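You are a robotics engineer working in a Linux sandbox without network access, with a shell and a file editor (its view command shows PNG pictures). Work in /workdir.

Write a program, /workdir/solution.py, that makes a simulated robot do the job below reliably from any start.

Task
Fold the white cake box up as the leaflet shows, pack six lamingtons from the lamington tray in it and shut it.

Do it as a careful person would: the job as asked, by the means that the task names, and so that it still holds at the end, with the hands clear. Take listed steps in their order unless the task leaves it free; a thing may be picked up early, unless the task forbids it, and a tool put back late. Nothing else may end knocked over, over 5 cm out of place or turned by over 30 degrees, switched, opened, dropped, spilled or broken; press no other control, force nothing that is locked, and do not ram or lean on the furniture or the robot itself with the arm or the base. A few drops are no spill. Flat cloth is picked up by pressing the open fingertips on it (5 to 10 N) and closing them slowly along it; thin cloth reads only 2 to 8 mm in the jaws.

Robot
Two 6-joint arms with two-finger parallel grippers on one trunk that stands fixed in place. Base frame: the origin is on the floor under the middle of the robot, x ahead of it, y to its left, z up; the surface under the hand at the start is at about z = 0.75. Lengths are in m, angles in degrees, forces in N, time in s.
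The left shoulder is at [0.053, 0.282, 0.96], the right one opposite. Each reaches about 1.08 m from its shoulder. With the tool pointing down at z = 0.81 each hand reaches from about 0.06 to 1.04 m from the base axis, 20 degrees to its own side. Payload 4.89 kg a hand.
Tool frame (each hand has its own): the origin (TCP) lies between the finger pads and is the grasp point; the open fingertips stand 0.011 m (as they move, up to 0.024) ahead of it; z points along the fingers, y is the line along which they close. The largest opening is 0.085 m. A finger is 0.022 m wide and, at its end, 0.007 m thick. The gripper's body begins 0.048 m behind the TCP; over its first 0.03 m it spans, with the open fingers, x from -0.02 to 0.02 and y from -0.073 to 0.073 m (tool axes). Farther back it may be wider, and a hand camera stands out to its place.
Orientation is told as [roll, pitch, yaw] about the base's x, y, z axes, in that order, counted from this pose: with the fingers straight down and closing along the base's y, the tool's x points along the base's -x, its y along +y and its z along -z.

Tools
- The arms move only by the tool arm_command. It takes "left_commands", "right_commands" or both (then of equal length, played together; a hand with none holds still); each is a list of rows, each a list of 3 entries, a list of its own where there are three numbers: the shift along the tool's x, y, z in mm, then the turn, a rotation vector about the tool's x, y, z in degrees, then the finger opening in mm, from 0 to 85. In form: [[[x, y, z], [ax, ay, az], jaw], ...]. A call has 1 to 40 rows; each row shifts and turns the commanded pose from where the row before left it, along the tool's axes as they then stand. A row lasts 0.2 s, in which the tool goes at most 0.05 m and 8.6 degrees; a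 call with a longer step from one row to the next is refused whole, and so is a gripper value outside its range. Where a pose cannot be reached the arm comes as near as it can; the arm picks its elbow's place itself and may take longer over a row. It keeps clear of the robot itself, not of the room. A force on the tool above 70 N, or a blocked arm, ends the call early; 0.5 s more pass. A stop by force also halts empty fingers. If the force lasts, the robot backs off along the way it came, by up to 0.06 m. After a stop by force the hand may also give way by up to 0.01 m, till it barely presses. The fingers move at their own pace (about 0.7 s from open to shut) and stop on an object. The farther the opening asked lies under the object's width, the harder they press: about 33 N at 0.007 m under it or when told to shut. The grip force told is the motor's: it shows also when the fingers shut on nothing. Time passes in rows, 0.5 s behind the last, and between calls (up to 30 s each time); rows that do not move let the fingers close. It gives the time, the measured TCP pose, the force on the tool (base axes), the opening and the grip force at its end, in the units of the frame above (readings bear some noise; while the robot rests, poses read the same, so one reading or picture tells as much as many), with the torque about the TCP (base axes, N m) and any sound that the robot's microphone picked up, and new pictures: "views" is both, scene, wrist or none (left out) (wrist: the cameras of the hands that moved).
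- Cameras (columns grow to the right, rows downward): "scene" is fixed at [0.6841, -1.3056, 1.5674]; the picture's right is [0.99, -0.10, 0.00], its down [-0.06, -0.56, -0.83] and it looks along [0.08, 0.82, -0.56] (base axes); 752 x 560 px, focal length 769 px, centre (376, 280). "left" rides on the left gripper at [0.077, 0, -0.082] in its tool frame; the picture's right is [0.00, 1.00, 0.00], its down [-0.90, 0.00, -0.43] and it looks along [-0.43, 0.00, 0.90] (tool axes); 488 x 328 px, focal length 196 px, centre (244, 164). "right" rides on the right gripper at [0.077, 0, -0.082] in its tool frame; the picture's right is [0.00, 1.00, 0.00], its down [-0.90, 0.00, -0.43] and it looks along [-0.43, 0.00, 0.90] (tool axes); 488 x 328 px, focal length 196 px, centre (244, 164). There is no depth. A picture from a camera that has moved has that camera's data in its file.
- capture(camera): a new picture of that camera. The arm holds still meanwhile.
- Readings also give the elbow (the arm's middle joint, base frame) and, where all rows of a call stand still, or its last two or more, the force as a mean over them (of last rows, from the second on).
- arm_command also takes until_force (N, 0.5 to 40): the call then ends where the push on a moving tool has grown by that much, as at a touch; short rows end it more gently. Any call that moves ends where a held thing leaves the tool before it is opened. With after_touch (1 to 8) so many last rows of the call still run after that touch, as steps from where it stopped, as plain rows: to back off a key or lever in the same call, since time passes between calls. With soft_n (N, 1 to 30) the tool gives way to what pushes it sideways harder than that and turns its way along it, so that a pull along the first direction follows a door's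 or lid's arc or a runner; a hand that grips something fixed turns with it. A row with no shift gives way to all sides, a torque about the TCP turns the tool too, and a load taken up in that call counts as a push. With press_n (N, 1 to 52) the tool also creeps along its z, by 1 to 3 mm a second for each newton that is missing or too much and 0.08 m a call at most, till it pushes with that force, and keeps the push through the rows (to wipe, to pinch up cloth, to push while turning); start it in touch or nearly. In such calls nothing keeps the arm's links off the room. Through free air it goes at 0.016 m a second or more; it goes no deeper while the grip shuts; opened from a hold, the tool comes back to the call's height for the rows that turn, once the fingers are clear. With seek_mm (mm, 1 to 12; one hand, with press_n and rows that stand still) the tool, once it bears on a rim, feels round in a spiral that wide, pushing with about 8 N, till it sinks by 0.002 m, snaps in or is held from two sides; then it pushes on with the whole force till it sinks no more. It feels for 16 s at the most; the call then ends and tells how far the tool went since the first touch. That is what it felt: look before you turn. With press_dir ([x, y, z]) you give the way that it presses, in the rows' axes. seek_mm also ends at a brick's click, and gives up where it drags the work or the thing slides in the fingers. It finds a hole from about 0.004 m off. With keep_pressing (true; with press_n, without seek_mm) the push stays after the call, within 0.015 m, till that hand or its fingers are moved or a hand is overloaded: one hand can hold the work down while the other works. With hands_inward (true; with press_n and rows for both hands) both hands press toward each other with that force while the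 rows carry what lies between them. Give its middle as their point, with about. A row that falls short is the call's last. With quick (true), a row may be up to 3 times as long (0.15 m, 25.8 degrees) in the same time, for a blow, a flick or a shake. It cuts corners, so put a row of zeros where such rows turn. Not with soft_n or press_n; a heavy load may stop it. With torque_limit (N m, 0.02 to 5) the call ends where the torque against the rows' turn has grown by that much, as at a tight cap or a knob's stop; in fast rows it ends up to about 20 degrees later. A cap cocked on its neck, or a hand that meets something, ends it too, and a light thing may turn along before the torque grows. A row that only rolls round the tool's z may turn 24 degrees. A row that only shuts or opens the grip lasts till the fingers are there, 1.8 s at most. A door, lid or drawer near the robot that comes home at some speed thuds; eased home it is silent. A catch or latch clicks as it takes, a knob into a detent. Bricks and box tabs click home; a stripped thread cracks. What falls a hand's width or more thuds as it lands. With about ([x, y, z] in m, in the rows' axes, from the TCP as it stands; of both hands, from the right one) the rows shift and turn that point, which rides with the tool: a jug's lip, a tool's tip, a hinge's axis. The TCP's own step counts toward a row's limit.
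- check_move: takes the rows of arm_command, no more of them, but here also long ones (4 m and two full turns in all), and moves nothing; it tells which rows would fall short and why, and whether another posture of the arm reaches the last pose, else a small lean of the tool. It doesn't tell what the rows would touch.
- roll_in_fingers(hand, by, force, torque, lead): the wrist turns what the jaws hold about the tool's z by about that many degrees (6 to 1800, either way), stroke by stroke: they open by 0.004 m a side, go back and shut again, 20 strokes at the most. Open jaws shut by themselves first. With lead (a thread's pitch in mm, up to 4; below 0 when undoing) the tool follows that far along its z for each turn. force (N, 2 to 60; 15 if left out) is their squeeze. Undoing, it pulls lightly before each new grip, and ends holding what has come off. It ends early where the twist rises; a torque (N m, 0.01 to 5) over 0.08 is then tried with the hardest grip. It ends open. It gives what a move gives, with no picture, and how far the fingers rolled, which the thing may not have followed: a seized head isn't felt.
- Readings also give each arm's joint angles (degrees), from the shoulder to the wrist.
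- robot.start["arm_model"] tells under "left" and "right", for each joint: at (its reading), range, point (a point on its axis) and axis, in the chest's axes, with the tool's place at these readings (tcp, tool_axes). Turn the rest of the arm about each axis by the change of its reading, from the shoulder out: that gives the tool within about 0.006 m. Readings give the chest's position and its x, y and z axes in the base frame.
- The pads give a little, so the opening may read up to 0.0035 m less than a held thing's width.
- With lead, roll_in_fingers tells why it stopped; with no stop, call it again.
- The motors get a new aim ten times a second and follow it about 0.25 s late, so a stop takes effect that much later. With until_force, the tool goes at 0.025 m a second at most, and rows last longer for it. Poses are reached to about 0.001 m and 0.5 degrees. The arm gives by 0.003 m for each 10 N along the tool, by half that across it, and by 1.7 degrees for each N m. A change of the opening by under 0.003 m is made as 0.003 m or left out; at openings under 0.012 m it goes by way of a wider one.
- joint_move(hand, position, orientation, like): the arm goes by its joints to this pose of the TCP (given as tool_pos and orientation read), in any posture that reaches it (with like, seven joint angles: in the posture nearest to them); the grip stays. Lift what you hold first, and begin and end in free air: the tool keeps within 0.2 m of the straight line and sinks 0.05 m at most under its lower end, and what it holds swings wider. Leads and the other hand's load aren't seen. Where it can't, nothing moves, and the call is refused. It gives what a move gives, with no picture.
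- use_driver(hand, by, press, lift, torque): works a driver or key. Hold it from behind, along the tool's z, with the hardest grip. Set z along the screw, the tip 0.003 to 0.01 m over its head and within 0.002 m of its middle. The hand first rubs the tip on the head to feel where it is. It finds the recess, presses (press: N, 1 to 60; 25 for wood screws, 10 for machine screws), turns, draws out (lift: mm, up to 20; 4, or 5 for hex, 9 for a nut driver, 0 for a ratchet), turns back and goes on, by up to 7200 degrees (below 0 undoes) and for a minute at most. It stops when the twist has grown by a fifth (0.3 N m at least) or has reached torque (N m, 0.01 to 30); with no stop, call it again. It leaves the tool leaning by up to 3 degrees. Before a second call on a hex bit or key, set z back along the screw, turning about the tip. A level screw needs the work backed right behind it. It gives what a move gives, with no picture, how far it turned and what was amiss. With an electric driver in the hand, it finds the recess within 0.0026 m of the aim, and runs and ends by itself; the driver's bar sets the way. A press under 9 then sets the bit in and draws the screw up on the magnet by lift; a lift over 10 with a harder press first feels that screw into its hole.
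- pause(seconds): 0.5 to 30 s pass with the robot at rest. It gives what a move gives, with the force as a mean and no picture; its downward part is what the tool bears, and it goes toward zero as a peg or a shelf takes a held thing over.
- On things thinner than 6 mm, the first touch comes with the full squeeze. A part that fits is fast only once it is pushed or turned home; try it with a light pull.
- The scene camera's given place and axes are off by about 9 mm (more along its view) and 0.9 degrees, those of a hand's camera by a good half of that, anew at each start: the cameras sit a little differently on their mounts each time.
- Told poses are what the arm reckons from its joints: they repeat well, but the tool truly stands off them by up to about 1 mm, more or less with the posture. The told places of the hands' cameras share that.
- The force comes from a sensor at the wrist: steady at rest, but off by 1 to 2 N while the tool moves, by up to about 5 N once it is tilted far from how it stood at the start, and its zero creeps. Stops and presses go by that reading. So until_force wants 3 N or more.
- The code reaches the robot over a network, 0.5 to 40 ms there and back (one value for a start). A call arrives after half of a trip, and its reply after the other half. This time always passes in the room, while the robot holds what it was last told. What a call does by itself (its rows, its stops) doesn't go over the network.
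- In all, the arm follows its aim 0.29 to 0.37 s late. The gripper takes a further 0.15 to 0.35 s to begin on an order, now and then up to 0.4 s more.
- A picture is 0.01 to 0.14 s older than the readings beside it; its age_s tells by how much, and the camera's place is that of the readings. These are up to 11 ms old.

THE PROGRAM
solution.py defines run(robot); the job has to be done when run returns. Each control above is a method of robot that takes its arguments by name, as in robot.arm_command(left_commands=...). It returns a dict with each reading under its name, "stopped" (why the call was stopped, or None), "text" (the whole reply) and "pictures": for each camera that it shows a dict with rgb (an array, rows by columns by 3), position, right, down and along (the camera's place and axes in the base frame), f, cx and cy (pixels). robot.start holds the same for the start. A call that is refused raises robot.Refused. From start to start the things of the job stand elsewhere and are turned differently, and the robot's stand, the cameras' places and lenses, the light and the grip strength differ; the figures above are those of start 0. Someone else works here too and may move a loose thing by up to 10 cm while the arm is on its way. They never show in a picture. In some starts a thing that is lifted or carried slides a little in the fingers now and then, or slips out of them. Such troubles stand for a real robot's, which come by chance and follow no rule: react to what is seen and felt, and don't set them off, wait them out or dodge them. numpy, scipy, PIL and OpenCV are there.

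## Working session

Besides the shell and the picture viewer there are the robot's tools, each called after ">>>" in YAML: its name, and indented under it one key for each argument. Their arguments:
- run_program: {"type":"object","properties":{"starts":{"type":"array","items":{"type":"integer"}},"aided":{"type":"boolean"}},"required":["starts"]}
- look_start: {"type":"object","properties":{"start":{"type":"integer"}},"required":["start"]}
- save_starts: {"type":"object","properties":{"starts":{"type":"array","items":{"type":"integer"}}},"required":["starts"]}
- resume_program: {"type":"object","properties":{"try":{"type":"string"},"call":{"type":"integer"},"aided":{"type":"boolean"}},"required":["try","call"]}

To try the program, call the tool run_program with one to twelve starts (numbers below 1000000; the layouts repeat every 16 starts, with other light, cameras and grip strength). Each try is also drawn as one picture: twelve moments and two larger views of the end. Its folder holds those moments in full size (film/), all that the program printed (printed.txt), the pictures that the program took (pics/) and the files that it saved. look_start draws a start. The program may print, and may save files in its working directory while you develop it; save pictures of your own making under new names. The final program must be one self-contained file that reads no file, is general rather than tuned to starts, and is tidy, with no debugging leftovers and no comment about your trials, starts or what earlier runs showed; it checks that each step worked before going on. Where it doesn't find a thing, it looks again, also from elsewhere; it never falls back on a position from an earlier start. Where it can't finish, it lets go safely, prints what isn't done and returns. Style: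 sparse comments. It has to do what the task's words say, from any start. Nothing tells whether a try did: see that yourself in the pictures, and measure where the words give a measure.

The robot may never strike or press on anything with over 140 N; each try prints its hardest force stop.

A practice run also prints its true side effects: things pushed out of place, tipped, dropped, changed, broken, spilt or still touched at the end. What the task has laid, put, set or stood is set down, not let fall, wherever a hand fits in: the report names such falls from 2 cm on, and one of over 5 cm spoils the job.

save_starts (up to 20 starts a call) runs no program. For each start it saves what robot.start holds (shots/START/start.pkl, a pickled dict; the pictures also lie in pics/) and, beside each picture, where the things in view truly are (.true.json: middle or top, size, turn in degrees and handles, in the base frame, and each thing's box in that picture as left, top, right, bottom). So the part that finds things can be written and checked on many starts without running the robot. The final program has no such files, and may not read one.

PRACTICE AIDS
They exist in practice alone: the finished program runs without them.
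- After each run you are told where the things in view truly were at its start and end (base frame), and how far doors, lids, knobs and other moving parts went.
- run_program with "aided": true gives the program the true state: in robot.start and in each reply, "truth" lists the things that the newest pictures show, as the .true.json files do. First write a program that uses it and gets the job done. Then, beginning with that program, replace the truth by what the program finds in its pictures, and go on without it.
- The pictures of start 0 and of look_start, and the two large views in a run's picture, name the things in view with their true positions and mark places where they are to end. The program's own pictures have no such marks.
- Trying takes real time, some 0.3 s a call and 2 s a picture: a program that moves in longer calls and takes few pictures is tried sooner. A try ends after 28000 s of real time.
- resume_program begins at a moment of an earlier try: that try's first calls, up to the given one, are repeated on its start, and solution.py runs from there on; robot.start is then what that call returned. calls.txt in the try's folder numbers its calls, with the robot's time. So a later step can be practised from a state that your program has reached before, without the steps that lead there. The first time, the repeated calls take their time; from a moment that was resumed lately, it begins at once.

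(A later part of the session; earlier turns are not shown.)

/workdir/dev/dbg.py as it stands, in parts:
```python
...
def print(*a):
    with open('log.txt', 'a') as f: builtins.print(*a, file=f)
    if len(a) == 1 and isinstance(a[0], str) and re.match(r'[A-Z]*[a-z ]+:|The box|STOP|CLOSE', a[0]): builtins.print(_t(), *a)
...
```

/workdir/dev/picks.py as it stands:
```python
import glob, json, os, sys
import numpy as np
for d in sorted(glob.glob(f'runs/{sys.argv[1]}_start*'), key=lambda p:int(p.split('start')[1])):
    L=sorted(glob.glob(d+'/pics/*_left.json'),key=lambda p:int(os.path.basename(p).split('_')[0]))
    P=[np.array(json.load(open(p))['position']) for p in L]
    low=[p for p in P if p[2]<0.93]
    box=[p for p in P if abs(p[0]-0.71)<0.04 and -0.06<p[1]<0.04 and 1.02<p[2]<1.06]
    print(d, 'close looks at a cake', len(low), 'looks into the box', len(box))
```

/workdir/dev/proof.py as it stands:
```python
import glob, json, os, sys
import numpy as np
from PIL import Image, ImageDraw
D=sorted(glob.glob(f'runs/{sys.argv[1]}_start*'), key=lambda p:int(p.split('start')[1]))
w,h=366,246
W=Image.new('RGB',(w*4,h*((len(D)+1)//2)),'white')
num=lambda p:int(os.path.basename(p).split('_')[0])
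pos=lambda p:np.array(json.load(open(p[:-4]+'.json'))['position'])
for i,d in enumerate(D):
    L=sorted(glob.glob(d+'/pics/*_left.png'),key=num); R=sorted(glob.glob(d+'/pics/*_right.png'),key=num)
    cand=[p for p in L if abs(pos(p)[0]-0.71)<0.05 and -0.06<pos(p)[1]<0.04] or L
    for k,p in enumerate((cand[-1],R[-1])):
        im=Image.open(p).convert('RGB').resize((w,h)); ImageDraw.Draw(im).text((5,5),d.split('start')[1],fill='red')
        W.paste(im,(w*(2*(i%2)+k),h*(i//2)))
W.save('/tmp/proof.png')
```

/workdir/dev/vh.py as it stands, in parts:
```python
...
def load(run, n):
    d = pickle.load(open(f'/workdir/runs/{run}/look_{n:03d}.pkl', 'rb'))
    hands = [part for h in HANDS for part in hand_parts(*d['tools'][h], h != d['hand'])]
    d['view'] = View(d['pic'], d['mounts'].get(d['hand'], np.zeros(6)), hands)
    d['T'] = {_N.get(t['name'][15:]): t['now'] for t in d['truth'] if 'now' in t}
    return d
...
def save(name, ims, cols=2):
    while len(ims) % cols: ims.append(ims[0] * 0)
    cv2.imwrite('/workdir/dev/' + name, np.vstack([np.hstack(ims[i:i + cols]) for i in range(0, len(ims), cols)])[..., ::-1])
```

View /tmp/proof.png

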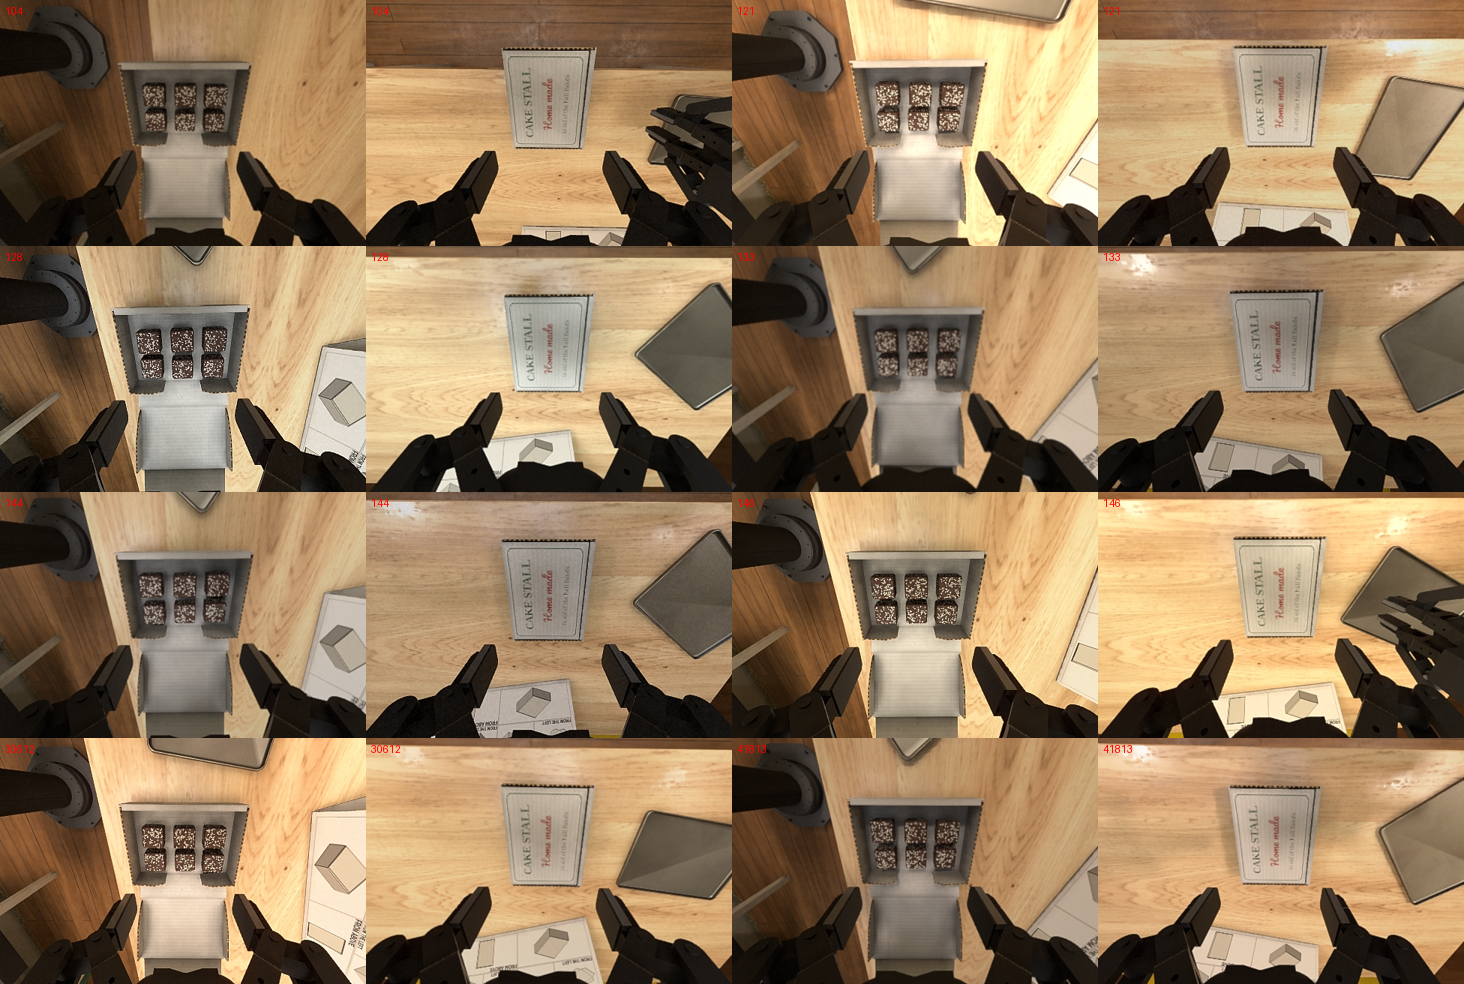

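>>> run_program:
  starts: [5006,7007,9009,11014,23011,345671,456780,567898,678900,789019]

```text
start 5006: the program ran to its end; ended at 789 s after 377 calls; force stops 0; side effects: none; picture: runs/076_start5006/film.png
truly, at the start (base frame, m): white cake box middle [0.845, -0.093, 0.751], turned 159.0 degrees; lamington middle [0.838, 0.22, 0.769], turned -150.0 degrees; white cake box inside top [0.845, -0.094, 0.753], turned 159.0 degrees; lamington middle [0.776, 0.358, 0.769], turned -153.0 degrees; lamington middle [0.738, 0.258, 0.769], turned -152.0 degrees; lamington middle [0.769, 0.189, 0.769], turned -159.0 degrees; lamington middle [0.707, 0.327, 0.769], turned -161.0 degrees; lamington middle [0.807, 0.289, 0.769], turned -158.0 degrees; white cake box right back ear middle [0.694, -0.142, 0.751], turned to 0.0 degrees (shut 90.0, open 0.0); white cake box right side middle [0.729, -0.049, 0.751], turned to 0.0 degrees (shut 90.0, open 0.0); white cake box right lid wing middle [0.668, -0.241, 0.751], turned to 0.0 degrees (shut 90.0, open 0.0); lamington tray middle [0.772, 0.273, 0.756], turned -156.0 degrees; white cake box right front ear middle [0.765, 0.045, 0.751], turned to -0.0 degrees (shut 90.0, open 0.0); white cake box back wall middle [0.809, -0.188, 0.751], turned to -0.0 degrees (shut 90.0, open 0.0); white cake box lid middle [0.775, -0.278, 0.751], turned to 0.0 degrees (shut 90.0, open 0.0)
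truly, at the end (base frame, m): white cake box middle [0.707, -0.084, 0.751], turned -180.0 degrees; lamington middle [0.764, -0.114, 0.768], turned -179.0 degrees; white cake box inside top [0.707, -0.085, 0.753], turned -180.0 degrees; lamington middle [0.708, -0.116, 0.768], turned -179.0 degrees; lamington middle [0.651, -0.116, 0.768], turned -180.0 degrees; lamington middle [0.764, -0.067, 0.768], turned -180.0 degrees; lamington middle [0.707, -0.064, 0.768], turned -179.0 degrees; lamington middle [0.649, -0.065, 0.768], turned -179.0 degrees; lamington tray middle [0.772, 0.273, 0.756], turned -156.0 degrees; white cake box wall top middle [0.707, -0.013, 0.807], turned to 86.5 degrees (shut 90.0, open 0.0); white cake box front wall middle [0.707, -0.009, 0.779], turned to 89.5 degrees (shut 90.0, open 0.0); white cake box lid flap middle [0.707, -0.02, 0.784], turned to 90.2 degrees (shut 90.0, open 0.0); white cake box right lid wing middle [0.618, -0.086, 0.786], turned to 97.1 degrees (shut 90.0, open 0.0); white cake box lid middle [0.707, -0.089, 0.807], turned to 89.9 degrees (shut 90.0, open 0.0); white cake box right side middle [0.611, -0.084, 0.779], turned to 89.5 degrees (shut 90.0, open 0.0); white cake box right back ear middle [0.64, -0.155, 0.779], turned to 89.6 degrees (shut 90.0, open 0.0)
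truly, parts that move: white cake box right back ear turns from 90 (shut) to 0 (open) degrees: 0 at the start, -2.3 to 152.9 on the way, 89.6 at the end; white cake box right side turns from 90 (shut) to 0 (open) degrees: 0 at the start, -0.2 to 135.6 on the way, 89.5 at the end; white cake box right lid wing turns from 90 (shut) to 0 (open) degrees: 0 at the start, 0 to 165.6 on the way, 97.1 at the end; white cake box right front ear turns from 90 (shut) to 0 (open) degrees: -0 at the start, -2.3 to 151.7 on the way, 89.6 at the end; white cake box back wall turns from 90 (shut) to 0 (open) degrees: -0 at the start, -0.2 to 90.4 on the way, 90.2 at the end; white cake box lid turns from 90 (shut) to 0 (open) degrees: 0 at the start, -0.6 to 89.9 on the way, 89.9 at the end; white cake box lid flap turns from 90 (shut) to 0 (open) degrees: 0 at the start, 0 to 111.5 on the way, 90.2 at the end; white cake box left lid wing turns from 90 (shut) to 0 (open) degrees: 0 at the start, 0 to 161.7 on the way, 94.6 at the end
The box is folded, packed and shut.

start 7007: the program ran to its end; ended at 832 s after 415 calls; force stops 0; side effects: none; picture: runs/076_start7007/film.png
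truly, at the start (base frame, m): white cake box middle [0.81, -0.177, 0.751], turned -166.0 degrees; lamington middle [0.674, 0.285, 0.769], turned 42.0 degrees; white cake box inside top [0.811, -0.178, 0.753], turned -166.0 degrees; lamington middle [0.719, 0.223, 0.769], turned 34.0 degrees; lamington middle [0.763, 0.161, 0.769], turned 39.0 degrees; lamington middle [0.78, 0.267, 0.769], turned 40.0 degrees; lamington middle [0.825, 0.206, 0.769], turned 31.0 degrees; lamington middle [0.736, 0.329, 0.769], turned 33.0 degrees; white cake box right front ear middle [0.666, -0.109, 0.751], turned to -0.0 degrees (shut 90.0, open 0.0); white cake box right side middle [0.69, -0.206, 0.751], turned to 0.0 degrees (shut 90.0, open 0.0); white cake box wall top middle [0.779, -0.048, 0.751], turned to -0.0 degrees (shut 90.0, open 0.0); white cake box inner wall middle [0.772, -0.018, 0.751], turned to -0.0 degrees (shut 90.0, open 0.0); lamington tray middle [0.75, 0.245, 0.756], turned 36.0 degrees; white cake box front wall middle [0.786, -0.078, 0.751], turned to -0.0 degrees (shut 90.0, open 0.0); white cake box right back ear middle [0.714, -0.303, 0.751], turned to 0.0 degrees (shut 90.0, open 0.0); white cake box back wall middle [0.834, -0.276, 0.751], turned to -0.0 degrees (shut 90.0, open 0.0)
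truly, at the end (base frame, m): white cake box middle [0.708, -0.082, 0.751], turned -180.0 degrees; lamington middle [0.766, -0.114, 0.768], turned 2.0 degrees; white cake box inside top [0.708, -0.084, 0.753], turned -180.0 degrees; lamington middle [0.709, -0.116, 0.768], turned 1.0 degrees; lamington middle [0.65, -0.115, 0.768], turned 1.0 degrees; lamington middle [0.763, -0.064, 0.768], turned 1.0 degrees; lamington middle [0.708, -0.065, 0.768], turned 2.0 degrees; lamington middle [0.65, -0.066, 0.768], turned 0.0 degrees; lamington tray middle [0.75, 0.245, 0.756], turned 36.0 degrees; white cake box wall top middle [0.707, -0.011, 0.807], turned to 86.4 degrees (shut 90.0, open 0.0); white cake box front wall middle [0.707, -0.008, 0.779], turned to 89.5 degrees (shut 90.0, open 0.0); white cake box inner wall middle [0.707, -0.015, 0.78], turned to 92.8 degrees (shut 90.0, open 0.0); white cake box lid flap middle [0.707, -0.019, 0.782], turned to 89.6 degrees (shut 90.0, open 0.0); white cake box right lid wing middle [0.618, -0.085, 0.785], turned to 94.8 degrees (shut 90.0, open 0.0); white cake box lid middle [0.708, -0.088, 0.806], turned to 90.6 degrees (shut 90.0, open 0.0); white cake box right side middle [0.611, -0.083, 0.779], turned to 89.8 degrees (shut 90.0, open 0.0)
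truly, parts that move: white cake box right front ear turns from 90 (shut) to 0 (open) degrees: -0 at the start, -0 to 150.8 on the way, 89.6 at the end; white cake box right side turns from 90 (shut) to 0 (open) degrees: 0 at the start, 0 to 134.1 on the way, 89.8 at the end; white cake box wall top turns from 90 (shut) to 0 (open) degrees: -0 at the start, -0 to 97.4 on the way, 86.4 at the end; white cake box inner wall turns from 90 (shut) to 0 (open) degrees: -0 at the start, -0 to 99.7 on the way, 92.8 at the end; white cake box front wall turns from 90 (shut) to 0 (open) degrees: -0 at the start, -0.9 to 90.5 on the way, 89.5 at the end; white cake box right back ear turns from 90 (shut) to 0 (open) degrees: 0 at the start, 0 to 152.8 on the way, 86.9 at the end; white cake box back wall turns from 90 (shut) to 0 (open) degrees: -0 at the start, -0 to 90.4 on the way, 89.9 at the end; white cake box right lid wing turns from 90 (shut) to 0 (open) degrees: 0 at the start, 0 to 162.1 on the way, 94.8 at the end
folding the sides: a side did not stay folded
The box is folded, packed and shut.

start 9009: the program ran to its end; ended at 768 s after 376 calls; force stops 0; side effects: none; picture: runs/076_start9009/film.png
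truly, at the start (base frame, m): white cake box middle [0.702, -0.242, 0.751], turned 151.0 degrees; lamington middle [0.732, 0.129, 0.769], turned -86.0 degrees; white cake box inside top [0.701, -0.243, 0.753], turned 151.0 degrees; lamington middle [0.808, 0.205, 0.769], turned -84.0 degrees; lamington middle [0.656, 0.206, 0.769], turned -87.0 degrees; lamington middle [0.808, 0.129, 0.769], turned -93.0 degrees; lamington middle [0.656, 0.13, 0.769], turned -95.0 degrees; lamington middle [0.732, 0.205, 0.769], turned -92.0 degrees; white cake box right back ear middle [0.545, -0.269, 0.751], turned to 0.0 degrees (shut 90.0, open 0.0); white cake box right side middle [0.594, -0.181, 0.751], turned to -0.0 degrees (shut 90.0, open 0.0); white cake box back wall middle [0.652, -0.331, 0.751], turned to -0.0 degrees (shut 90.0, open 0.0); white cake box right lid wing middle [0.505, -0.362, 0.751], turned to 0.0 degrees (shut 90.0, open 0.0); white cake box right front ear middle [0.643, -0.094, 0.751], turned to -0.0 degrees (shut 90.0, open 0.0); white cake box lid middle [0.605, -0.415, 0.751], turned to -0.0 degrees (shut 90.0, open 0.0); white cake box front wall middle [0.752, -0.153, 0.751], turned to -0.0 degrees (shut 90.0, open 0.0); white cake box wall top middle [0.767, -0.126, 0.751], turned to -0.0 degrees (shut 90.0, open 0.0)
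truly, at the end (base frame, m): white cake box middle [0.707, -0.084, 0.751], turned -180.0 degrees; lamington middle [0.766, -0.114, 0.768], turned -87.0 degrees; white cake box inside top [0.707, -0.085, 0.753], turned -180.0 degrees; lamington middle [0.709, -0.113, 0.768], turned -90.0 degrees; lamington middle [0.65, -0.116, 0.768], turned -89.0 degrees; lamington middle [0.765, -0.061, 0.768], turned -90.0 degrees; lamington middle [0.708, -0.063, 0.768], turned -89.0 degrees; lamington middle [0.65, -0.064, 0.768], turned -88.0 degrees; lamington tray middle [0.732, 0.167, 0.756], turned -90.0 degrees; white cake box wall top middle [0.707, -0.013, 0.807], turned to 85.6 degrees (shut 90.0, open 0.0); white cake box front wall middle [0.707, -0.009, 0.779], turned to 89.5 degrees (shut 90.0, open 0.0); white cake box inner wall middle [0.707, -0.016, 0.78], turned to 93.6 degrees (shut 90.0, open 0.0); white cake box lid flap middle [0.707, -0.02, 0.781], turned to 89.5 degrees (shut 90.0, open 0.0); white cake box right lid wing middle [0.616, -0.086, 0.784], turned to 94.0 degrees (shut 90.0, open 0.0); white cake box lid middle [0.707, -0.088, 0.805], turned to 90.8 degrees (shut 90.0, open 0.0); white cake box right side middle [0.61, -0.084, 0.779], turned to 90.0 degrees (shut 90.0, open 0.0)
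truly, parts that move: white cake box right back ear turns from 90 (shut) to 0 (open) degrees: 0 at the start, 0 to 152.8 on the way, 87 at the end; white cake box right side turns from 90 (shut) to 0 (open) degrees: -0 at the start, -0 to 134.1 on the way, 90 at the end; white cake box back wall turns from 90 (shut) to 0 (open) degrees: -0 at the start, -0.2 to 90.4 on the way, 90.4 at the end; white cake box right lid wing turns from 90 (shut) to 0 (open) degrees: 0 at the start, 0 to 160.7 on the way, 94 at the end; white cake box right front ear turns from 90 (shut) to 0 (open) degrees: -0 at the start, -0.1 to 149.9 on the way, 89.6 at the end; white cake box lid turns from 90 (shut) to 0 (open) degrees: -0 at the start, -1.1 to 90.8 on the way, 90.8 at the end; white cake box front wall turns from 90 (shut) to 0 (open) degrees: -0 at the start, -0.9 to 90.5 on the way, 89.5 at the end; white cake box wall top turns from 90 (shut) to 0 (open) degrees: -0 at the start, -0 to 97.3 on the way, 85.6 at the end
The box is folded, packed and shut.

start 11014: the program ran to its end; ended at 822 s after 402 calls; force stops 0; side effects: none; picture: runs/076_start11014/film.png
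truly, at the start (base frame, m): white cake box middle [0.753, -0.354, 0.751], turned 152.0 degrees; lamington middle [0.717, 0.101, 0.769], turned 147.0 degrees; white cake box inside top [0.752, -0.356, 0.753], turned 152.0 degrees; lamington middle [0.748, -0.001, 0.769], turned 150.0 degrees; lamington middle [0.681, 0.034, 0.769], turned 156.0 degrees; lamington middle [0.645, -0.033, 0.769], turned 149.0 degrees; lamington middle [0.712, -0.068, 0.769], turned 158.0 degrees; lamington middle [0.784, 0.065, 0.769], turned 155.0 degrees; lamington tray middle [0.714, 0.016, 0.756], turned 152.0 degrees; white cake box right side middle [0.643, -0.296, 0.751], turned to 0.0 degrees (shut 90.0, open 0.0); white cake box right back ear middle [0.596, -0.385, 0.751], turned to 0.0 degrees (shut 90.0, open 0.0); white cake box right front ear middle [0.69, -0.208, 0.751], turned to -0.0 degrees (shut 90.0, open 0.0); white cake box right lid wing middle [0.559, -0.48, 0.751], turned to 0.0 degrees (shut 90.0, open 0.0); white cake box back wall middle [0.705, -0.444, 0.751], turned to -0.0 degrees (shut 90.0, open 0.0); white cake box front wall middle [0.801, -0.264, 0.751], turned to -0.0 degrees (shut 90.0, open 0.0); white cake box wall top middle [0.815, -0.237, 0.751], turned to -0.0 degrees (shut 90.0, open 0.0)
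truly, at the end (base frame, m): white cake box middle [0.711, -0.247, 0.751], turned -179.0 degrees; white cake box back wall middle [0.712, -0.321, 0.779], turned to 89.5 degrees (shut 90.0, open 0.0); white cake box lid middle [0.711, -0.252, 0.807], turned to 90.3 degrees (shut 90.0, open 0.0); white cake box right lid wing middle [0.621, -0.25, 0.786], turned to 94.5 degrees (shut 90.0, open 0.0); white cake box right side middle [0.615, -0.248, 0.779], turned to 89.5 degrees (shut 90.0, open 0.0); lamington tray middle [0.715, 0.015, 0.756], turned 151.0 degrees; white cake box wall top middle [0.71, -0.175, 0.807], turned to 85.8 degrees (shut 90.0, open 0.0); white cake box left side middle [0.808, -0.245, 0.779], turned to 89.2 degrees (shut 90.0, open 0.0); white cake box lid flap middle [0.71, -0.183, 0.784], turned to 89.8 degrees (shut 90.0, open 0.0); white cake box inner wall middle [0.71, -0.179, 0.78], turned to 93.4 degrees (shut 90.0, open 0.0); white cake box front wall middle [0.71, -0.172, 0.779], turned to 89.5 degrees (shut 90.0, open 0.0)
truly, parts that move: white cake box right side turns from 90 (shut) to 0 (open) degrees: 0 at the start, 0 to 132.2 on the way, 89.5 at the end; white cake box right back ear turns from 90 (shut) to 0 (open) degrees: 0 at the start, 0 to 153.6 on the way, 89.6 at the end; white cake box right front ear turns from 90 (shut) to 0 (open) degrees: -0 at the start, -0 to 149.2 on the way, 89.6 at the end; white cake box right lid wing turns from 90 (shut) to 0 (open) degrees: 0 at the start, 0 to 161.7 on the way, 94.5 at the end; white cake box back wall turns from 90 (shut) to 0 (open) degrees: -0 at the start, -0 to 90.4 on the way, 89.5 at the end; white cake box front wall turns from 90 (shut) to 0 (open) degrees: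 -0 at the start, -0.9 to 90.5 on the way, 89.5 at the end; white cake box wall top turns from 90 (shut) to 0 (open) degrees: -0 at the start, -0 to 96.8 on the way, 85.8 at the end; white cake box lid turns from 90 (shut) to 0 (open) degrees: -0 at the start, -1.3 to 90.3 on the way, 90.3 at the end
The box is folded, packed and shut.

start 23011: the program ran to its end; ended at 792 s after 384 calls; force stops 0; side effects: none; picture: runs/076_start23011/film.png
truly, at the start (base frame, m): white cake box middle [0.738, -0.151, 0.751], turned -160.0 degrees; lamington middle [0.782, 0.159, 0.769], turned 67.0 degrees; white cake box inside top [0.739, -0.152, 0.753], turned -160.0 degrees; lamington middle [0.711, 0.186, 0.769], turned 75.0 degrees; lamington middle [0.853, 0.132, 0.769], turned 72.0 degrees; lamington middle [0.809, 0.23, 0.769], turned 73.0 degrees; lamington middle [0.88, 0.202, 0.769], turned 64.0 degrees; lamington middle [0.738, 0.257, 0.769], turned 66.0 degrees; white cake box right side middle [0.621, -0.192, 0.751], turned to -0.0 degrees (shut 90.0, open 0.0); white cake box right front ear middle [0.588, -0.098, 0.751], turned to -0.0 degrees (shut 90.0, open 0.0); white cake box right back ear middle [0.655, -0.287, 0.751], turned to 0.0 degrees (shut 90.0, open 0.0); white cake box front wall middle [0.704, -0.055, 0.751], turned to -0.0 degrees (shut 90.0, open 0.0); white cake box back wall middle [0.772, -0.247, 0.751], turned to -0.0 degrees (shut 90.0, open 0.0); white cake box wall top middle [0.694, -0.026, 0.751], turned to -0.0 degrees (shut 90.0, open 0.0); white cake box right lid wing middle [0.7, -0.379, 0.751], turned to 0.0 degrees (shut 90.0, open 0.0); lamington tray middle [0.796, 0.194, 0.756], turned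 69.0 degrees
truly, at the end (base frame, m): white cake box middle [0.711, -0.085, 0.751], turned 180.0 degrees; lamington middle [0.769, -0.119, 0.768], turned 90.0 degrees; white cake box inside top [0.711, -0.087, 0.753], turned 180.0 degrees; lamington middle [0.712, -0.118, 0.768], turned 1.0 degrees; lamington middle [0.655, -0.118, 0.768], turned -1.0 degrees; lamington middle [0.768, -0.067, 0.768], turned 1.0 degrees; lamington middle [0.713, -0.066, 0.768], turned 0.0 degrees; lamington middle [0.656, -0.067, 0.768], turned 0.0 degrees; lamington tray middle [0.796, 0.194, 0.756], turned 69.0 degrees; white cake box wall top middle [0.711, -0.014, 0.807], turned to 86.0 degrees (shut 90.0, open 0.0); white cake box front wall middle [0.711, -0.011, 0.779], turned to 89.5 degrees (shut 90.0, open 0.0); white cake box inner wall middle [0.711, -0.018, 0.78], turned to 93.3 degrees (shut 90.0, open 0.0); white cake box lid flap middle [0.711, -0.021, 0.781], turned to 89.5 degrees (shut 90.0, open 0.0); white cake box right lid wing middle [0.621, -0.087, 0.784], turned to 95.9 degrees (shut 90.0, open 0.0); white cake box right side middle [0.615, -0.085, 0.779], turned to 89.7 degrees (shut 90.0, open 0.0); white cake box right back ear middle [0.644, -0.156, 0.779], turned to 89.8 degrees (shut 90.0, open 0.0)
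truly, parts that move: white cake box right side turns from 90 (shut) to 0 (open) degrees: -0 at the start, -0.1 to 135.6 on the way, 89.7 at the end; white cake box right front ear turns from 90 (shut) to 0 (open) degrees: -0 at the start, -2.4 to 150.4 on the way, 89.6 at the end; white cake box right back ear turns from 90 (shut) to 0 (open) degrees: 0 at the start, -2.4 to 153.2 on the way, 89.8 at the end; white cake box front wall turns from 90 (shut) to 0 (open) degrees: -0 at the start, -0.9 to 90.5 on the way, 89.5 at the end; white cake box back wall turns from 90 (shut) to 0 (open) degrees: -0 at the start, -0.2 to 90.4 on the way, 90.4 at the end; white cake box wall top turns from 90 (shut) to 0 (open) degrees: -0 at the start, -0 to 97.4 on the way, 86 at the end; white cake box right lid wing turns from 90 (shut) to 0 (open) degrees: 0 at the start, 0 to 163.8 on the way, 95.9 at the end; white cake box lid flap turns from 90 (shut) to 0 (open) degrees: 0 at the start, 0 to 111.4 on the way, 89.5 at the end
The box is folded, packed and shut.

start 345671: the program ran to its end; ended at 840 s after 421 calls; force stops 0; side effects: none; picture: runs/076_start345671/film.png
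truly, at the start (base frame, m): white cake box middle [0.809, -0.172, 0.751], turned 174.0 degrees; lamington middle [0.735, 0.191, 0.769], turned -85.0 degrees; white cake box inside top [0.809, -0.173, 0.753], turned 174.0 degrees; lamington middle [0.811, 0.194, 0.769], turned -90.0 degrees; lamington middle [0.887, 0.197, 0.769], turned -82.0 degrees; lamington middle [0.738, 0.115, 0.769], turned -93.0 degrees; lamington middle [0.89, 0.122, 0.769], turned -91.0 degrees; lamington middle [0.814, 0.118, 0.769], turned -84.0 degrees; white cake box right back ear middle [0.675, -0.258, 0.751], turned to 0.0 degrees (shut 90.0, open 0.0); white cake box right lid wing middle [0.676, -0.36, 0.751], turned to 0.0 degrees (shut 90.0, open 0.0); lamington tray middle [0.813, 0.156, 0.756], turned -88.0 degrees; white cake box back wall middle [0.798, -0.273, 0.751], turned to -0.0 degrees (shut 90.0, open 0.0); white cake box right side middle [0.686, -0.159, 0.751], turned to -0.0 degrees (shut 90.0, open 0.0); white cake box lid middle [0.788, -0.369, 0.751], turned to 0.0 degrees (shut 90.0, open 0.0); white cake box lid flap middle [0.778, -0.46, 0.751], turned to 0.0 degrees (shut 90.0, open 0.0); white cake box right front ear middle [0.696, -0.059, 0.751], turned to -0.0 degrees (shut 90.0, open 0.0)
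truly, at the end (base frame, m): white cake box middle [0.711, -0.084, 0.751], turned -180.0 degrees; lamington middle [0.768, -0.118, 0.768], turned -90.0 degrees; white cake box inside top [0.711, -0.085, 0.753], turned -180.0 degrees; lamington middle [0.711, -0.118, 0.768], turned -90.0 degrees; lamington middle [0.654, -0.118, 0.768], turned -90.0 degrees; lamington middle [0.767, -0.066, 0.768], turned -90.0 degrees; lamington middle [0.711, -0.063, 0.768], turned -90.0 degrees; lamington middle [0.653, -0.068, 0.768], turned -89.0 degrees; lamington tray middle [0.813, 0.156, 0.756], turned -88.0 degrees; white cake box wall top middle [0.711, -0.013, 0.807], turned to 86.0 degrees (shut 90.0, open 0.0); white cake box front wall middle [0.711, -0.009, 0.779], turned to 89.5 degrees (shut 90.0, open 0.0); white cake box lid flap middle [0.711, -0.02, 0.785], turned to 90.6 degrees (shut 90.0, open 0.0); white cake box inner wall middle [0.711, -0.017, 0.78], turned to 93.2 degrees (shut 90.0, open 0.0); white cake box right lid wing middle [0.621, -0.086, 0.786], turned to 95.5 degrees (shut 90.0, open 0.0); white cake box right side middle [0.614, -0.084, 0.779], turned to 89.3 degrees (shut 90.0, open 0.0); white cake box lid middle [0.711, -0.089, 0.807], turned to 89.5 degrees (shut 90.0, open 0.0)
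truly, parts that move: white cake box right back ear turns from 90 (shut) to 0 (open) degrees: 0 at the start, -0.7 to 155.6 on the way, 89.8 at the end; white cake box right lid wing turns from 90 (shut) to 0 (open) degrees: 0 at the start, -2.6 to 163.2 on the way, 95.5 at the end; white cake box back wall turns from 90 (shut) to 0 (open) degrees: -0 at the start, -0.1 to 90.4 on the way, 90.2 at the end; white cake box right side turns from 90 (shut) to 0 (open) degrees: -0 at the start, -1.2 to 134.6 on the way, 89.3 at the end; white cake box lid turns from 90 (shut) to 0 (open) degrees: 0 at the start, -1 to 89.5 on the way, 89.5 at the end; white cake box lid flap turns from 90 (shut) to 0 (open) degrees: 0 at the start, 0 to 110 on the way, 90.6 at the end; white cake box right front ear turns from 90 (shut) to 0 (open) degrees: -0 at the start, -0.8 to 152.9 on the way, 89.6 at the end; white cake box left lid wing turns from 90 (shut) to 0 (open) degrees: 0 at the start, 0 to 163.1 on the way, 95.3 at the end
folding the lid flaps: the flap did not stay folded
The box is folded, packed and shut.

start 456780: the program ran to its end; ended at 783 s after 379 calls; force stops 0; side effects: none; picture: runs/076_start456780/film.png
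truly, at the start (base frame, m): white cake box middle [0.832, -0.184, 0.751], turned -167.0 degrees; lamington middle [0.851, 0.137, 0.769], turned 103.0 degrees; white cake box inside top [0.832, -0.186, 0.753], turned -167.0 degrees; lamington middle [0.776, 0.124, 0.769], turned 98.0 degrees; lamington middle [0.688, 0.187, 0.769], turned 97.0 degrees; lamington middle [0.763, 0.199, 0.769], turned 104.0 degrees; lamington middle [0.838, 0.212, 0.769], turned 95.0 degrees; lamington middle [0.701, 0.112, 0.769], turned 106.0 degrees; white cake box right side middle [0.711, -0.213, 0.751], turned to 0.0 degrees (shut 90.0, open 0.0); white cake box right front ear middle [0.688, -0.116, 0.751], turned to -0.0 degrees (shut 90.0, open 0.0); white cake box right back ear middle [0.734, -0.31, 0.751], turned to 0.0 degrees (shut 90.0, open 0.0); white cake box front wall middle [0.808, -0.085, 0.751], turned to -0.0 degrees (shut 90.0, open 0.0); white cake box wall top middle [0.801, -0.055, 0.751], turned to -0.0 degrees (shut 90.0, open 0.0); white cake box back wall middle [0.855, -0.283, 0.751], turned to -0.0 degrees (shut 90.0, open 0.0); white cake box inner wall middle [0.794, -0.026, 0.751], turned to -0.0 degrees (shut 90.0, open 0.0); white cake box right lid wing middle [0.768, -0.407, 0.751], turned to 0.0 degrees (shut 90.0, open 0.0)
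truly, at the end (base frame, m): white cake box middle [0.706, -0.084, 0.751], turned -180.0 degrees; lamington middle [0.763, -0.116, 0.768], turned 90.0 degrees; white cake box inside top [0.706, -0.086, 0.753], turned -180.0 degrees; lamington middle [0.706, -0.116, 0.768], turned 90.0 degrees; lamington middle [0.648, -0.117, 0.768], turned 90.0 degrees; lamington middle [0.762, -0.066, 0.768], turned 90.0 degrees; lamington middle [0.706, -0.063, 0.768], turned 91.0 degrees; lamington middle [0.647, -0.065, 0.768], turned 91.0 degrees; lamington tray middle [0.77, 0.162, 0.756], turned 100.0 degrees; white cake box wall top middle [0.705, -0.013, 0.807], turned to 85.8 degrees (shut 90.0, open 0.0); white cake box front wall middle [0.705, -0.01, 0.779], turned to 89.5 degrees (shut 90.0, open 0.0); white cake box lid flap middle [0.705, -0.02, 0.784], turned to 90.4 degrees (shut 90.0, open 0.0); white cake box inner wall middle [0.705, -0.017, 0.78], turned to 93.5 degrees (shut 90.0, open 0.0); white cake box right lid wing middle [0.617, -0.086, 0.786], turned to 97.8 degrees (shut 90.0, open 0.0); white cake box lid middle [0.706, -0.089, 0.807], turned to 89.7 degrees (shut 90.0, open 0.0); white cake box right back ear middle [0.639, -0.155, 0.779], turned to 89.6 degrees (shut 90.0, open 0.0)
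truly, parts that move: white cake box right side turns from 90 (shut) to 0 (open) degrees: 0 at the start, -0.1 to 134.6 on the way, 89.6 at the end; white cake box right front ear turns from 90 (shut) to 0 (open) degrees: -0 at the start, -0.8 to 149.7 on the way, 89.6 at the end; white cake box right back ear turns from 90 (shut) to 0 (open) degrees: 0 at the start, -0.8 to 154.6 on the way, 89.6 at the end; white cake box front wall turns from 90 (shut) to 0 (open) degrees: -0 at the start, -1 to 90.5 on the way, 89.5 at the end; white cake box wall top turns from 90 (shut) to 0 (open) degrees: -0 at the start, -0 to 97.4 on the way, 85.8 at the end; white cake box back wall turns from 90 (shut) to 0 (open) degrees: -0 at the start, -0.2 to 90.4 on the way, 90.1 at the end; white cake box inner wall turns from 90 (shut) to 0 (open) degrees: -0 at the start, -0 to 109.3 on the way, 93.5 at the end; white cake box right lid wing turns from 90 (shut) to 0 (open) degrees: 0 at the start, 0 to 166.9 on the way, 97.8 at the end
The box is folded, packed and shut.

start 567898: the program ran to its end; ended at 816 s after 405 calls; force stops 0; side effects: none; picture: runs/076_start567898/film.png
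truly, at the start (base frame, m): white cake box middle [0.73, -0.254, 0.751], turned 175.0 degrees; lamington middle [0.864, 0.128, 0.769], turned 32.0 degrees; white cake box inside top [0.73, -0.256, 0.753], turned 175.0 degrees; lamington middle [0.818, 0.189, 0.769], turned 41.0 degrees; lamington middle [0.757, 0.143, 0.769], turned 35.0 degrees; lamington middle [0.803, 0.082, 0.769], turned 40.0 degrees; lamington middle [0.712, 0.204, 0.769], turned 43.0 degrees; lamington middle [0.773, 0.25, 0.769], turned 34.0 degrees; white cake box right side middle [0.606, -0.242, 0.751], turned to -0.0 degrees (shut 90.0, open 0.0); white cake box right front ear middle [0.616, -0.143, 0.751], turned to -0.0 degrees (shut 90.0, open 0.0); white cake box front wall middle [0.739, -0.153, 0.751], turned to -0.0 degrees (shut 90.0, open 0.0); white cake box wall top middle [0.742, -0.122, 0.751], turned to -0.0 degrees (shut 90.0, open 0.0); white cake box inner wall middle [0.745, -0.092, 0.751], turned to -0.0 degrees (shut 90.0, open 0.0); white cake box right back ear middle [0.597, -0.342, 0.751], turned to 0.0 degrees (shut 90.0, open 0.0); white cake box back wall middle [0.72, -0.355, 0.751], turned to -0.0 degrees (shut 90.0, open 0.0); lamington tray middle [0.788, 0.166, 0.756], turned 37.0 degrees
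truly, at the end (base frame, m): lamington tray middle [0.79, 0.167, 0.756], turned 36.0 degrees; white cake box wall top middle [0.708, -0.024, 0.807], turned to 86.2 degrees (shut 90.0, open 0.0); white cake box front wall middle [0.708, -0.021, 0.779], turned to 89.5 degrees (shut 90.0, open 0.0); white cake box lid flap middle [0.708, -0.031, 0.783], turned to 90.0 degrees (shut 90.0, open 0.0); white cake box back wall middle [0.709, -0.169, 0.779], turned to 89.9 degrees (shut 90.0, open 0.0); white cake box right lid wing middle [0.619, -0.098, 0.786], turned to 97.1 degrees (shut 90.0, open 0.0); white cake box lid middle [0.708, -0.1, 0.806], turned to 90.1 degrees (shut 90.0, open 0.0); white cake box right side middle [0.612, -0.096, 0.779], turned to 89.5 degrees (shut 90.0, open 0.0); white cake box left side middle [0.805, -0.094, 0.779], turned to 89.2 degrees (shut 90.0, open 0.0)
truly, parts that move: white cake box right side turns from 90 (shut) to 0 (open) degrees: -0 at the start, -0.1 to 134.4 on the way, 89.5 at the end; white cake box right front ear turns from 90 (shut) to 0 (open) degrees: -0 at the start, -0.4 to 150.3 on the way, 89.6 at the end; white cake box front wall turns from 90 (shut) to 0 (open) degrees: -0 at the start, -0.9 to 90.5 on the way, 89.5 at the end; white cake box wall top turns from 90 (shut) to 0 (open) degrees: -0 at the start, -0 to 97.2 on the way, 86.2 at the end; white cake box inner wall turns from 90 (shut) to 0 (open) degrees: -0 at the start, -0 to 109.1 on the way, 93 at the end; white cake box right back ear turns from 90 (shut) to 0 (open) degrees: 0 at the start, -0.4 to 152.3 on the way, 89.6 at the end; white cake box back wall turns from 90 (shut) to 0 (open) degrees: -0 at the start, -0.1 to 90.4 on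 the way, 89.9 at the end; white cake box right lid wing turns from 90 (shut) to 0 (open) degrees: 0 at the start, 0 to 166.1 on the way, 97.1 at the end
The box is folded, packed and shut.

start 678900: the program ran to its end; ended at 845 s after 402 calls; force stops 0; side effects: none; picture: runs/076_start678900/film.png
truly, at the start (base frame, m): white cake box middle [0.718, -0.228, 0.751], turned -174.0 degrees; lamington middle [0.721, 0.114, 0.769], turned -10.0 degrees; white cake box inside top [0.719, -0.23, 0.753], turned -174.0 degrees; lamington middle [0.797, 0.104, 0.769], turned -4.0 degrees; lamington middle [0.787, 0.029, 0.769], turned -13.0 degrees; lamington middle [0.807, 0.179, 0.769], turned -11.0 degrees; lamington middle [0.732, 0.189, 0.769], turned -2.0 degrees; lamington middle [0.711, 0.039, 0.769], turned -5.0 degrees; white cake box right side middle [0.595, -0.241, 0.751], turned to 0.0 degrees (shut 90.0, open 0.0); white cake box right back ear middle [0.605, -0.341, 0.751], turned to 0.0 degrees (shut 90.0, open 0.0); white cake box right front ear middle [0.585, -0.142, 0.751], turned to -0.0 degrees (shut 90.0, open 0.0); white cake box back wall middle [0.729, -0.33, 0.751], turned to -0.0 degrees (shut 90.0, open 0.0); white cake box front wall middle [0.708, -0.127, 0.751], turned to -0.0 degrees (shut 90.0, open 0.0); white cake box wall top middle [0.705, -0.096, 0.751], turned to -0.0 degrees (shut 90.0, open 0.0); white cake box inner wall middle [0.702, -0.066, 0.751], turned to -0.0 degrees (shut 90.0, open 0.0); white cake box right lid wing middle [0.627, -0.44, 0.751], turned to 0.0 degrees (shut 90.0, open 0.0)
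truly, at the end (base frame, m): white cake box middle [0.71, -0.138, 0.751], turned -179.0 degrees; lamington tray middle [0.755, 0.11, 0.756], turned -8.0 degrees; white cake box back wall middle [0.711, -0.213, 0.779], turned to 87.7 degrees (shut 90.0, open 0.0); white cake box wall top middle [0.709, -0.067, 0.807], turned to 86.2 degrees (shut 90.0, open 0.0); white cake box front wall middle [0.709, -0.064, 0.779], turned to 89.5 degrees (shut 90.0, open 0.0); white cake box inner wall middle [0.709, -0.071, 0.78], turned to 93.0 degrees (shut 90.0, open 0.0); white cake box lid flap middle [0.709, -0.075, 0.783], turned to 87.5 degrees (shut 90.0, open 0.0); white cake box lid middle [0.71, -0.145, 0.807], turned to 92.2 degrees (shut 90.0, open 0.0); white cake box right lid wing middle [0.62, -0.143, 0.786], turned to 94.4 degrees (shut 90.0, open 0.0); white cake box right side middle [0.613, -0.14, 0.779], turned to 89.5 degrees (shut 90.0, open 0.0); white cake box left side middle [0.807, -0.136, 0.779], turned to 89.3 degrees (shut 90.0, open 0.0)
truly, parts that move: white cake box right side turns from 90 (shut) to 0 (open) degrees: 0 at the start, 0 to 134.3 on the way, 89.5 at the end; white cake box right back ear turns from 90 (shut) to 0 (open) degrees: 0 at the start, -0.2 to 153.2 on the way, 89.5 at the end; white cake box right front ear turns from 90 (shut) to 0 (open) degrees: -0 at the start, -0.2 to 150.8 on the way, 89.6 at the end; white cake box back wall turns from 90 (shut) to 0 (open) degrees: -0 at the start, -0.1 to 90.4 on the way, 87.7 at the end; white cake box front wall turns from 90 (shut) to 0 (open) degrees: -0 at the start, -0.9 to 90.5 on the way, 89.5 at the end; white cake box wall top turns from 90 (shut) to 0 (open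) degrees: -0 at the start, -0 to 97.1 on the way, 86.2 at the end; white cake box inner wall turns from 90 (shut) to 0 (open) degrees: -0 at the start, -0 to 109.7 on the way, 93 at the end; white cake box right lid wing turns from 90 (shut) to 0 (open) degrees: 0 at the start, 0 to 161.4 on the way, 94.4 at the end
The box is folded, packed and shut.

start 789019: the program ran to its end; ended at 755 s after 362 calls; force stops 0; side effects: none; picture: runs/076_start789019/film.png
truly, at the start (base frame, m): white cake box middle [0.712, -0.152, 0.751], turned -173.0 degrees; lamington middle [0.648, 0.213, 0.769], turned -121.0 degrees; white cake box inside top [0.712, -0.154, 0.753], turned -173.0 degrees; lamington middle [0.681, 0.281, 0.769], turned -113.0 degrees; lamington middle [0.818, 0.215, 0.769], turned -110.0 degrees; lamington middle [0.749, 0.248, 0.769], turned -118.0 degrees; lamington middle [0.785, 0.147, 0.769], turned -119.0 degrees; lamington middle [0.716, 0.18, 0.769], turned -112.0 degrees; white cake box right side middle [0.588, -0.167, 0.751], turned to 0.0 degrees (shut 90.0, open 0.0); white cake box right front ear middle [0.577, -0.067, 0.751], turned to -0.0 degrees (shut 90.0, open 0.0); white cake box right back ear middle [0.6, -0.266, 0.751], turned to 0.0 degrees (shut 90.0, open 0.0); white cake box front wall middle [0.7, -0.051, 0.751], turned to -0.0 degrees (shut 90.0, open 0.0); white cake box wall top middle [0.697, -0.021, 0.751], turned to -0.0 degrees (shut 90.0, open 0.0); white cake box back wall middle [0.723, -0.253, 0.751], turned to -0.0 degrees (shut 90.0, open 0.0); white cake box inner wall middle [0.693, 0.01, 0.751], turned to -0.0 degrees (shut 90.0, open 0.0); lamington tray middle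 [0.733, 0.214, 0.756], turned -116.0 degrees
truly, at the end (base frame, m): white cake box middle [0.707, -0.084, 0.751], turned -180.0 degrees; lamington middle [0.762, -0.118, 0.768], turned 180.0 degrees; white cake box inside top [0.707, -0.085, 0.753], turned -180.0 degrees; lamington middle [0.708, -0.118, 0.768], turned -89.0 degrees; lamington middle [0.648, -0.118, 0.768], turned -180.0 degrees; lamington middle [0.764, -0.066, 0.768], turned -180.0 degrees; lamington middle [0.706, -0.066, 0.768], turned -179.0 degrees; lamington middle [0.649, -0.065, 0.768], turned -180.0 degrees; lamington tray middle [0.733, 0.214, 0.756], turned -116.0 degrees; white cake box wall top middle [0.706, -0.013, 0.807], turned to 86.1 degrees (shut 90.0, open 0.0); white cake box front wall middle [0.706, -0.009, 0.779], turned to 89.5 degrees (shut 90.0, open 0.0); white cake box inner wall middle [0.706, -0.016, 0.78], turned to 93.2 degrees (shut 90.0, open 0.0); white cake box lid flap middle [0.706, -0.02, 0.782], turned to 89.9 degrees (shut 90.0, open 0.0); white cake box right lid wing middle [0.616, -0.085, 0.785], turned to 94.5 degrees (shut 90.0, open 0.0); white cake box lid middle [0.707, -0.088, 0.806], turned to 90.4 degrees (shut 90.0, open 0.0); white cake box right side middle [0.61, -0.084, 0.779], turned to 89.3 degrees (shut 90.0, open 0.0)
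truly, parts that move: white cake box right side turns from 90 (shut) to 0 (open) degrees: 0 at the start, 0 to 134 on the way, 89.3 at the end; white cake box right front ear turns from 90 (shut) to 0 (open) degrees: -0 at the start, -0 to 150.9 on the way, 89.6 at the end; white cake box right back ear turns from 90 (shut) to 0 (open) degrees: 0 at the start, 0 to 153.9 on the way, 89.6 at the end; white cake box front wall turns from 90 (shut) to 0 (open) degrees: -0 at the start, -0.8 to 90.5 on the way, 89.5 at the end; white cake box wall top turns from 90 (shut) to 0 (open) degrees: -0 at the start, -0 to 97.2 on the way, 86.1 at the end; white cake box back wall turns from 90 (shut) to 0 (open) degrees: -0 at the start, -0.1 to 90.4 on the way, 90.4 at the end; white cake box inner wall turns from 90 (shut) to 0 (open) degrees: -0 at the start, -0 to 109.7 on the way, 93.2 at the end; white cake box right lid wing turns from 90 (shut) to 0 (open) degrees: 0 at the start, 0 to 161.4 on the way, 94.5 at the end
The box is folded, packed and shut.
```

```bash
cd /workdir; python3 dev/proof.py 076; python3 dev/picks.py 076; cmp solution.py runs/076_start5006/solution.py && echo same; grep -nE "open\(|truth|pickle|import|print" solution.py; python3 - <<'E'
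import glob, json, os
import numpy as np
from PIL import Image, ImageDraw
num=lambda p:int(os.path.basename(p).split('_')[0])
J=lambda p:json.load(open(p[:-4]+'.json'))
rows=[]
R=sorted(glob.glob('runs/076_start7007/pics/*_right.png'),key=num)
rows.append([p for p in R if J(p)['along'][1]>0.4][1:5])
R=sorted(glob.glob('runs/076_start345671/pics/*_right.png'),key=num)
rows.append([p for p in R if J(p)['along'][0]>0.4 and J(p)['position'][1]<-0.375 and num(p)>150][:4])
for s in ('075_start104','075_start146'):
    L=sorted(glob.glob(f'runs/{s}/pics/*_left.png'),key=num)
    low=[i for i,p in enumerate(L) if J(p)['position'][2]<0.93]
    print(s,[(num(L[i]), num(L[i+1])-num(L[i])) for i in low])
W=Image.new('RGB',(366*4,246*2),'white')
for r,row in enumerate(rows):
    for c,p in enumerate(row):
        im=Image.open(p).convert('RGB').resize((366,246)); ImageDraw.Draw(im).text((5,5),p[10:],fill='red'); W.paste(im,(366*c,246*r))
W.save('/tmp/t.png')
E
```

```text
runs/076_start5006 close looks at a cake 6 looks into the box 7
runs/076_start7007 close looks at a cake 6 looks into the box 7
runs/076_start9009 close looks at a cake 6 looks into the box 7
runs/076_start11014 close looks at a cake 6 looks into the box 7
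runs/076_start23011 close looks at a cake 6 looks into the box 7
runs/076_start345671 close looks at a cake 7 looks into the box 8
runs/076_start456780 close looks at a cake 6 looks into the box 7
runs/076_start567898 close looks at a cake 6 looks into the box 7
runs/076_start678900 close looks at a cake 6 looks into the box 7
runs/076_start789019 close looks at a cake 7 looks into the box 8
same
2:import re
4:import cv2
5:import numpy as np
6:from scipy.spatial.transform import Rotation as Rot
1232:            print(f'{name}: {why}')
1234:            print('Not done: ' + ', '.join(name for name, _ in STEPS[n:]))
1236:    print('The box is folded, packed and shut.')
075_start104 [(324, 12), (340, 12), (356, 11), (372, 12), (388, 12), (404, 11), (420, 11)]
075_start146 [(298, 11), (314, 12), (330, 12), (346, 12), (362, 11), (377, 12), (393, 12)]
```

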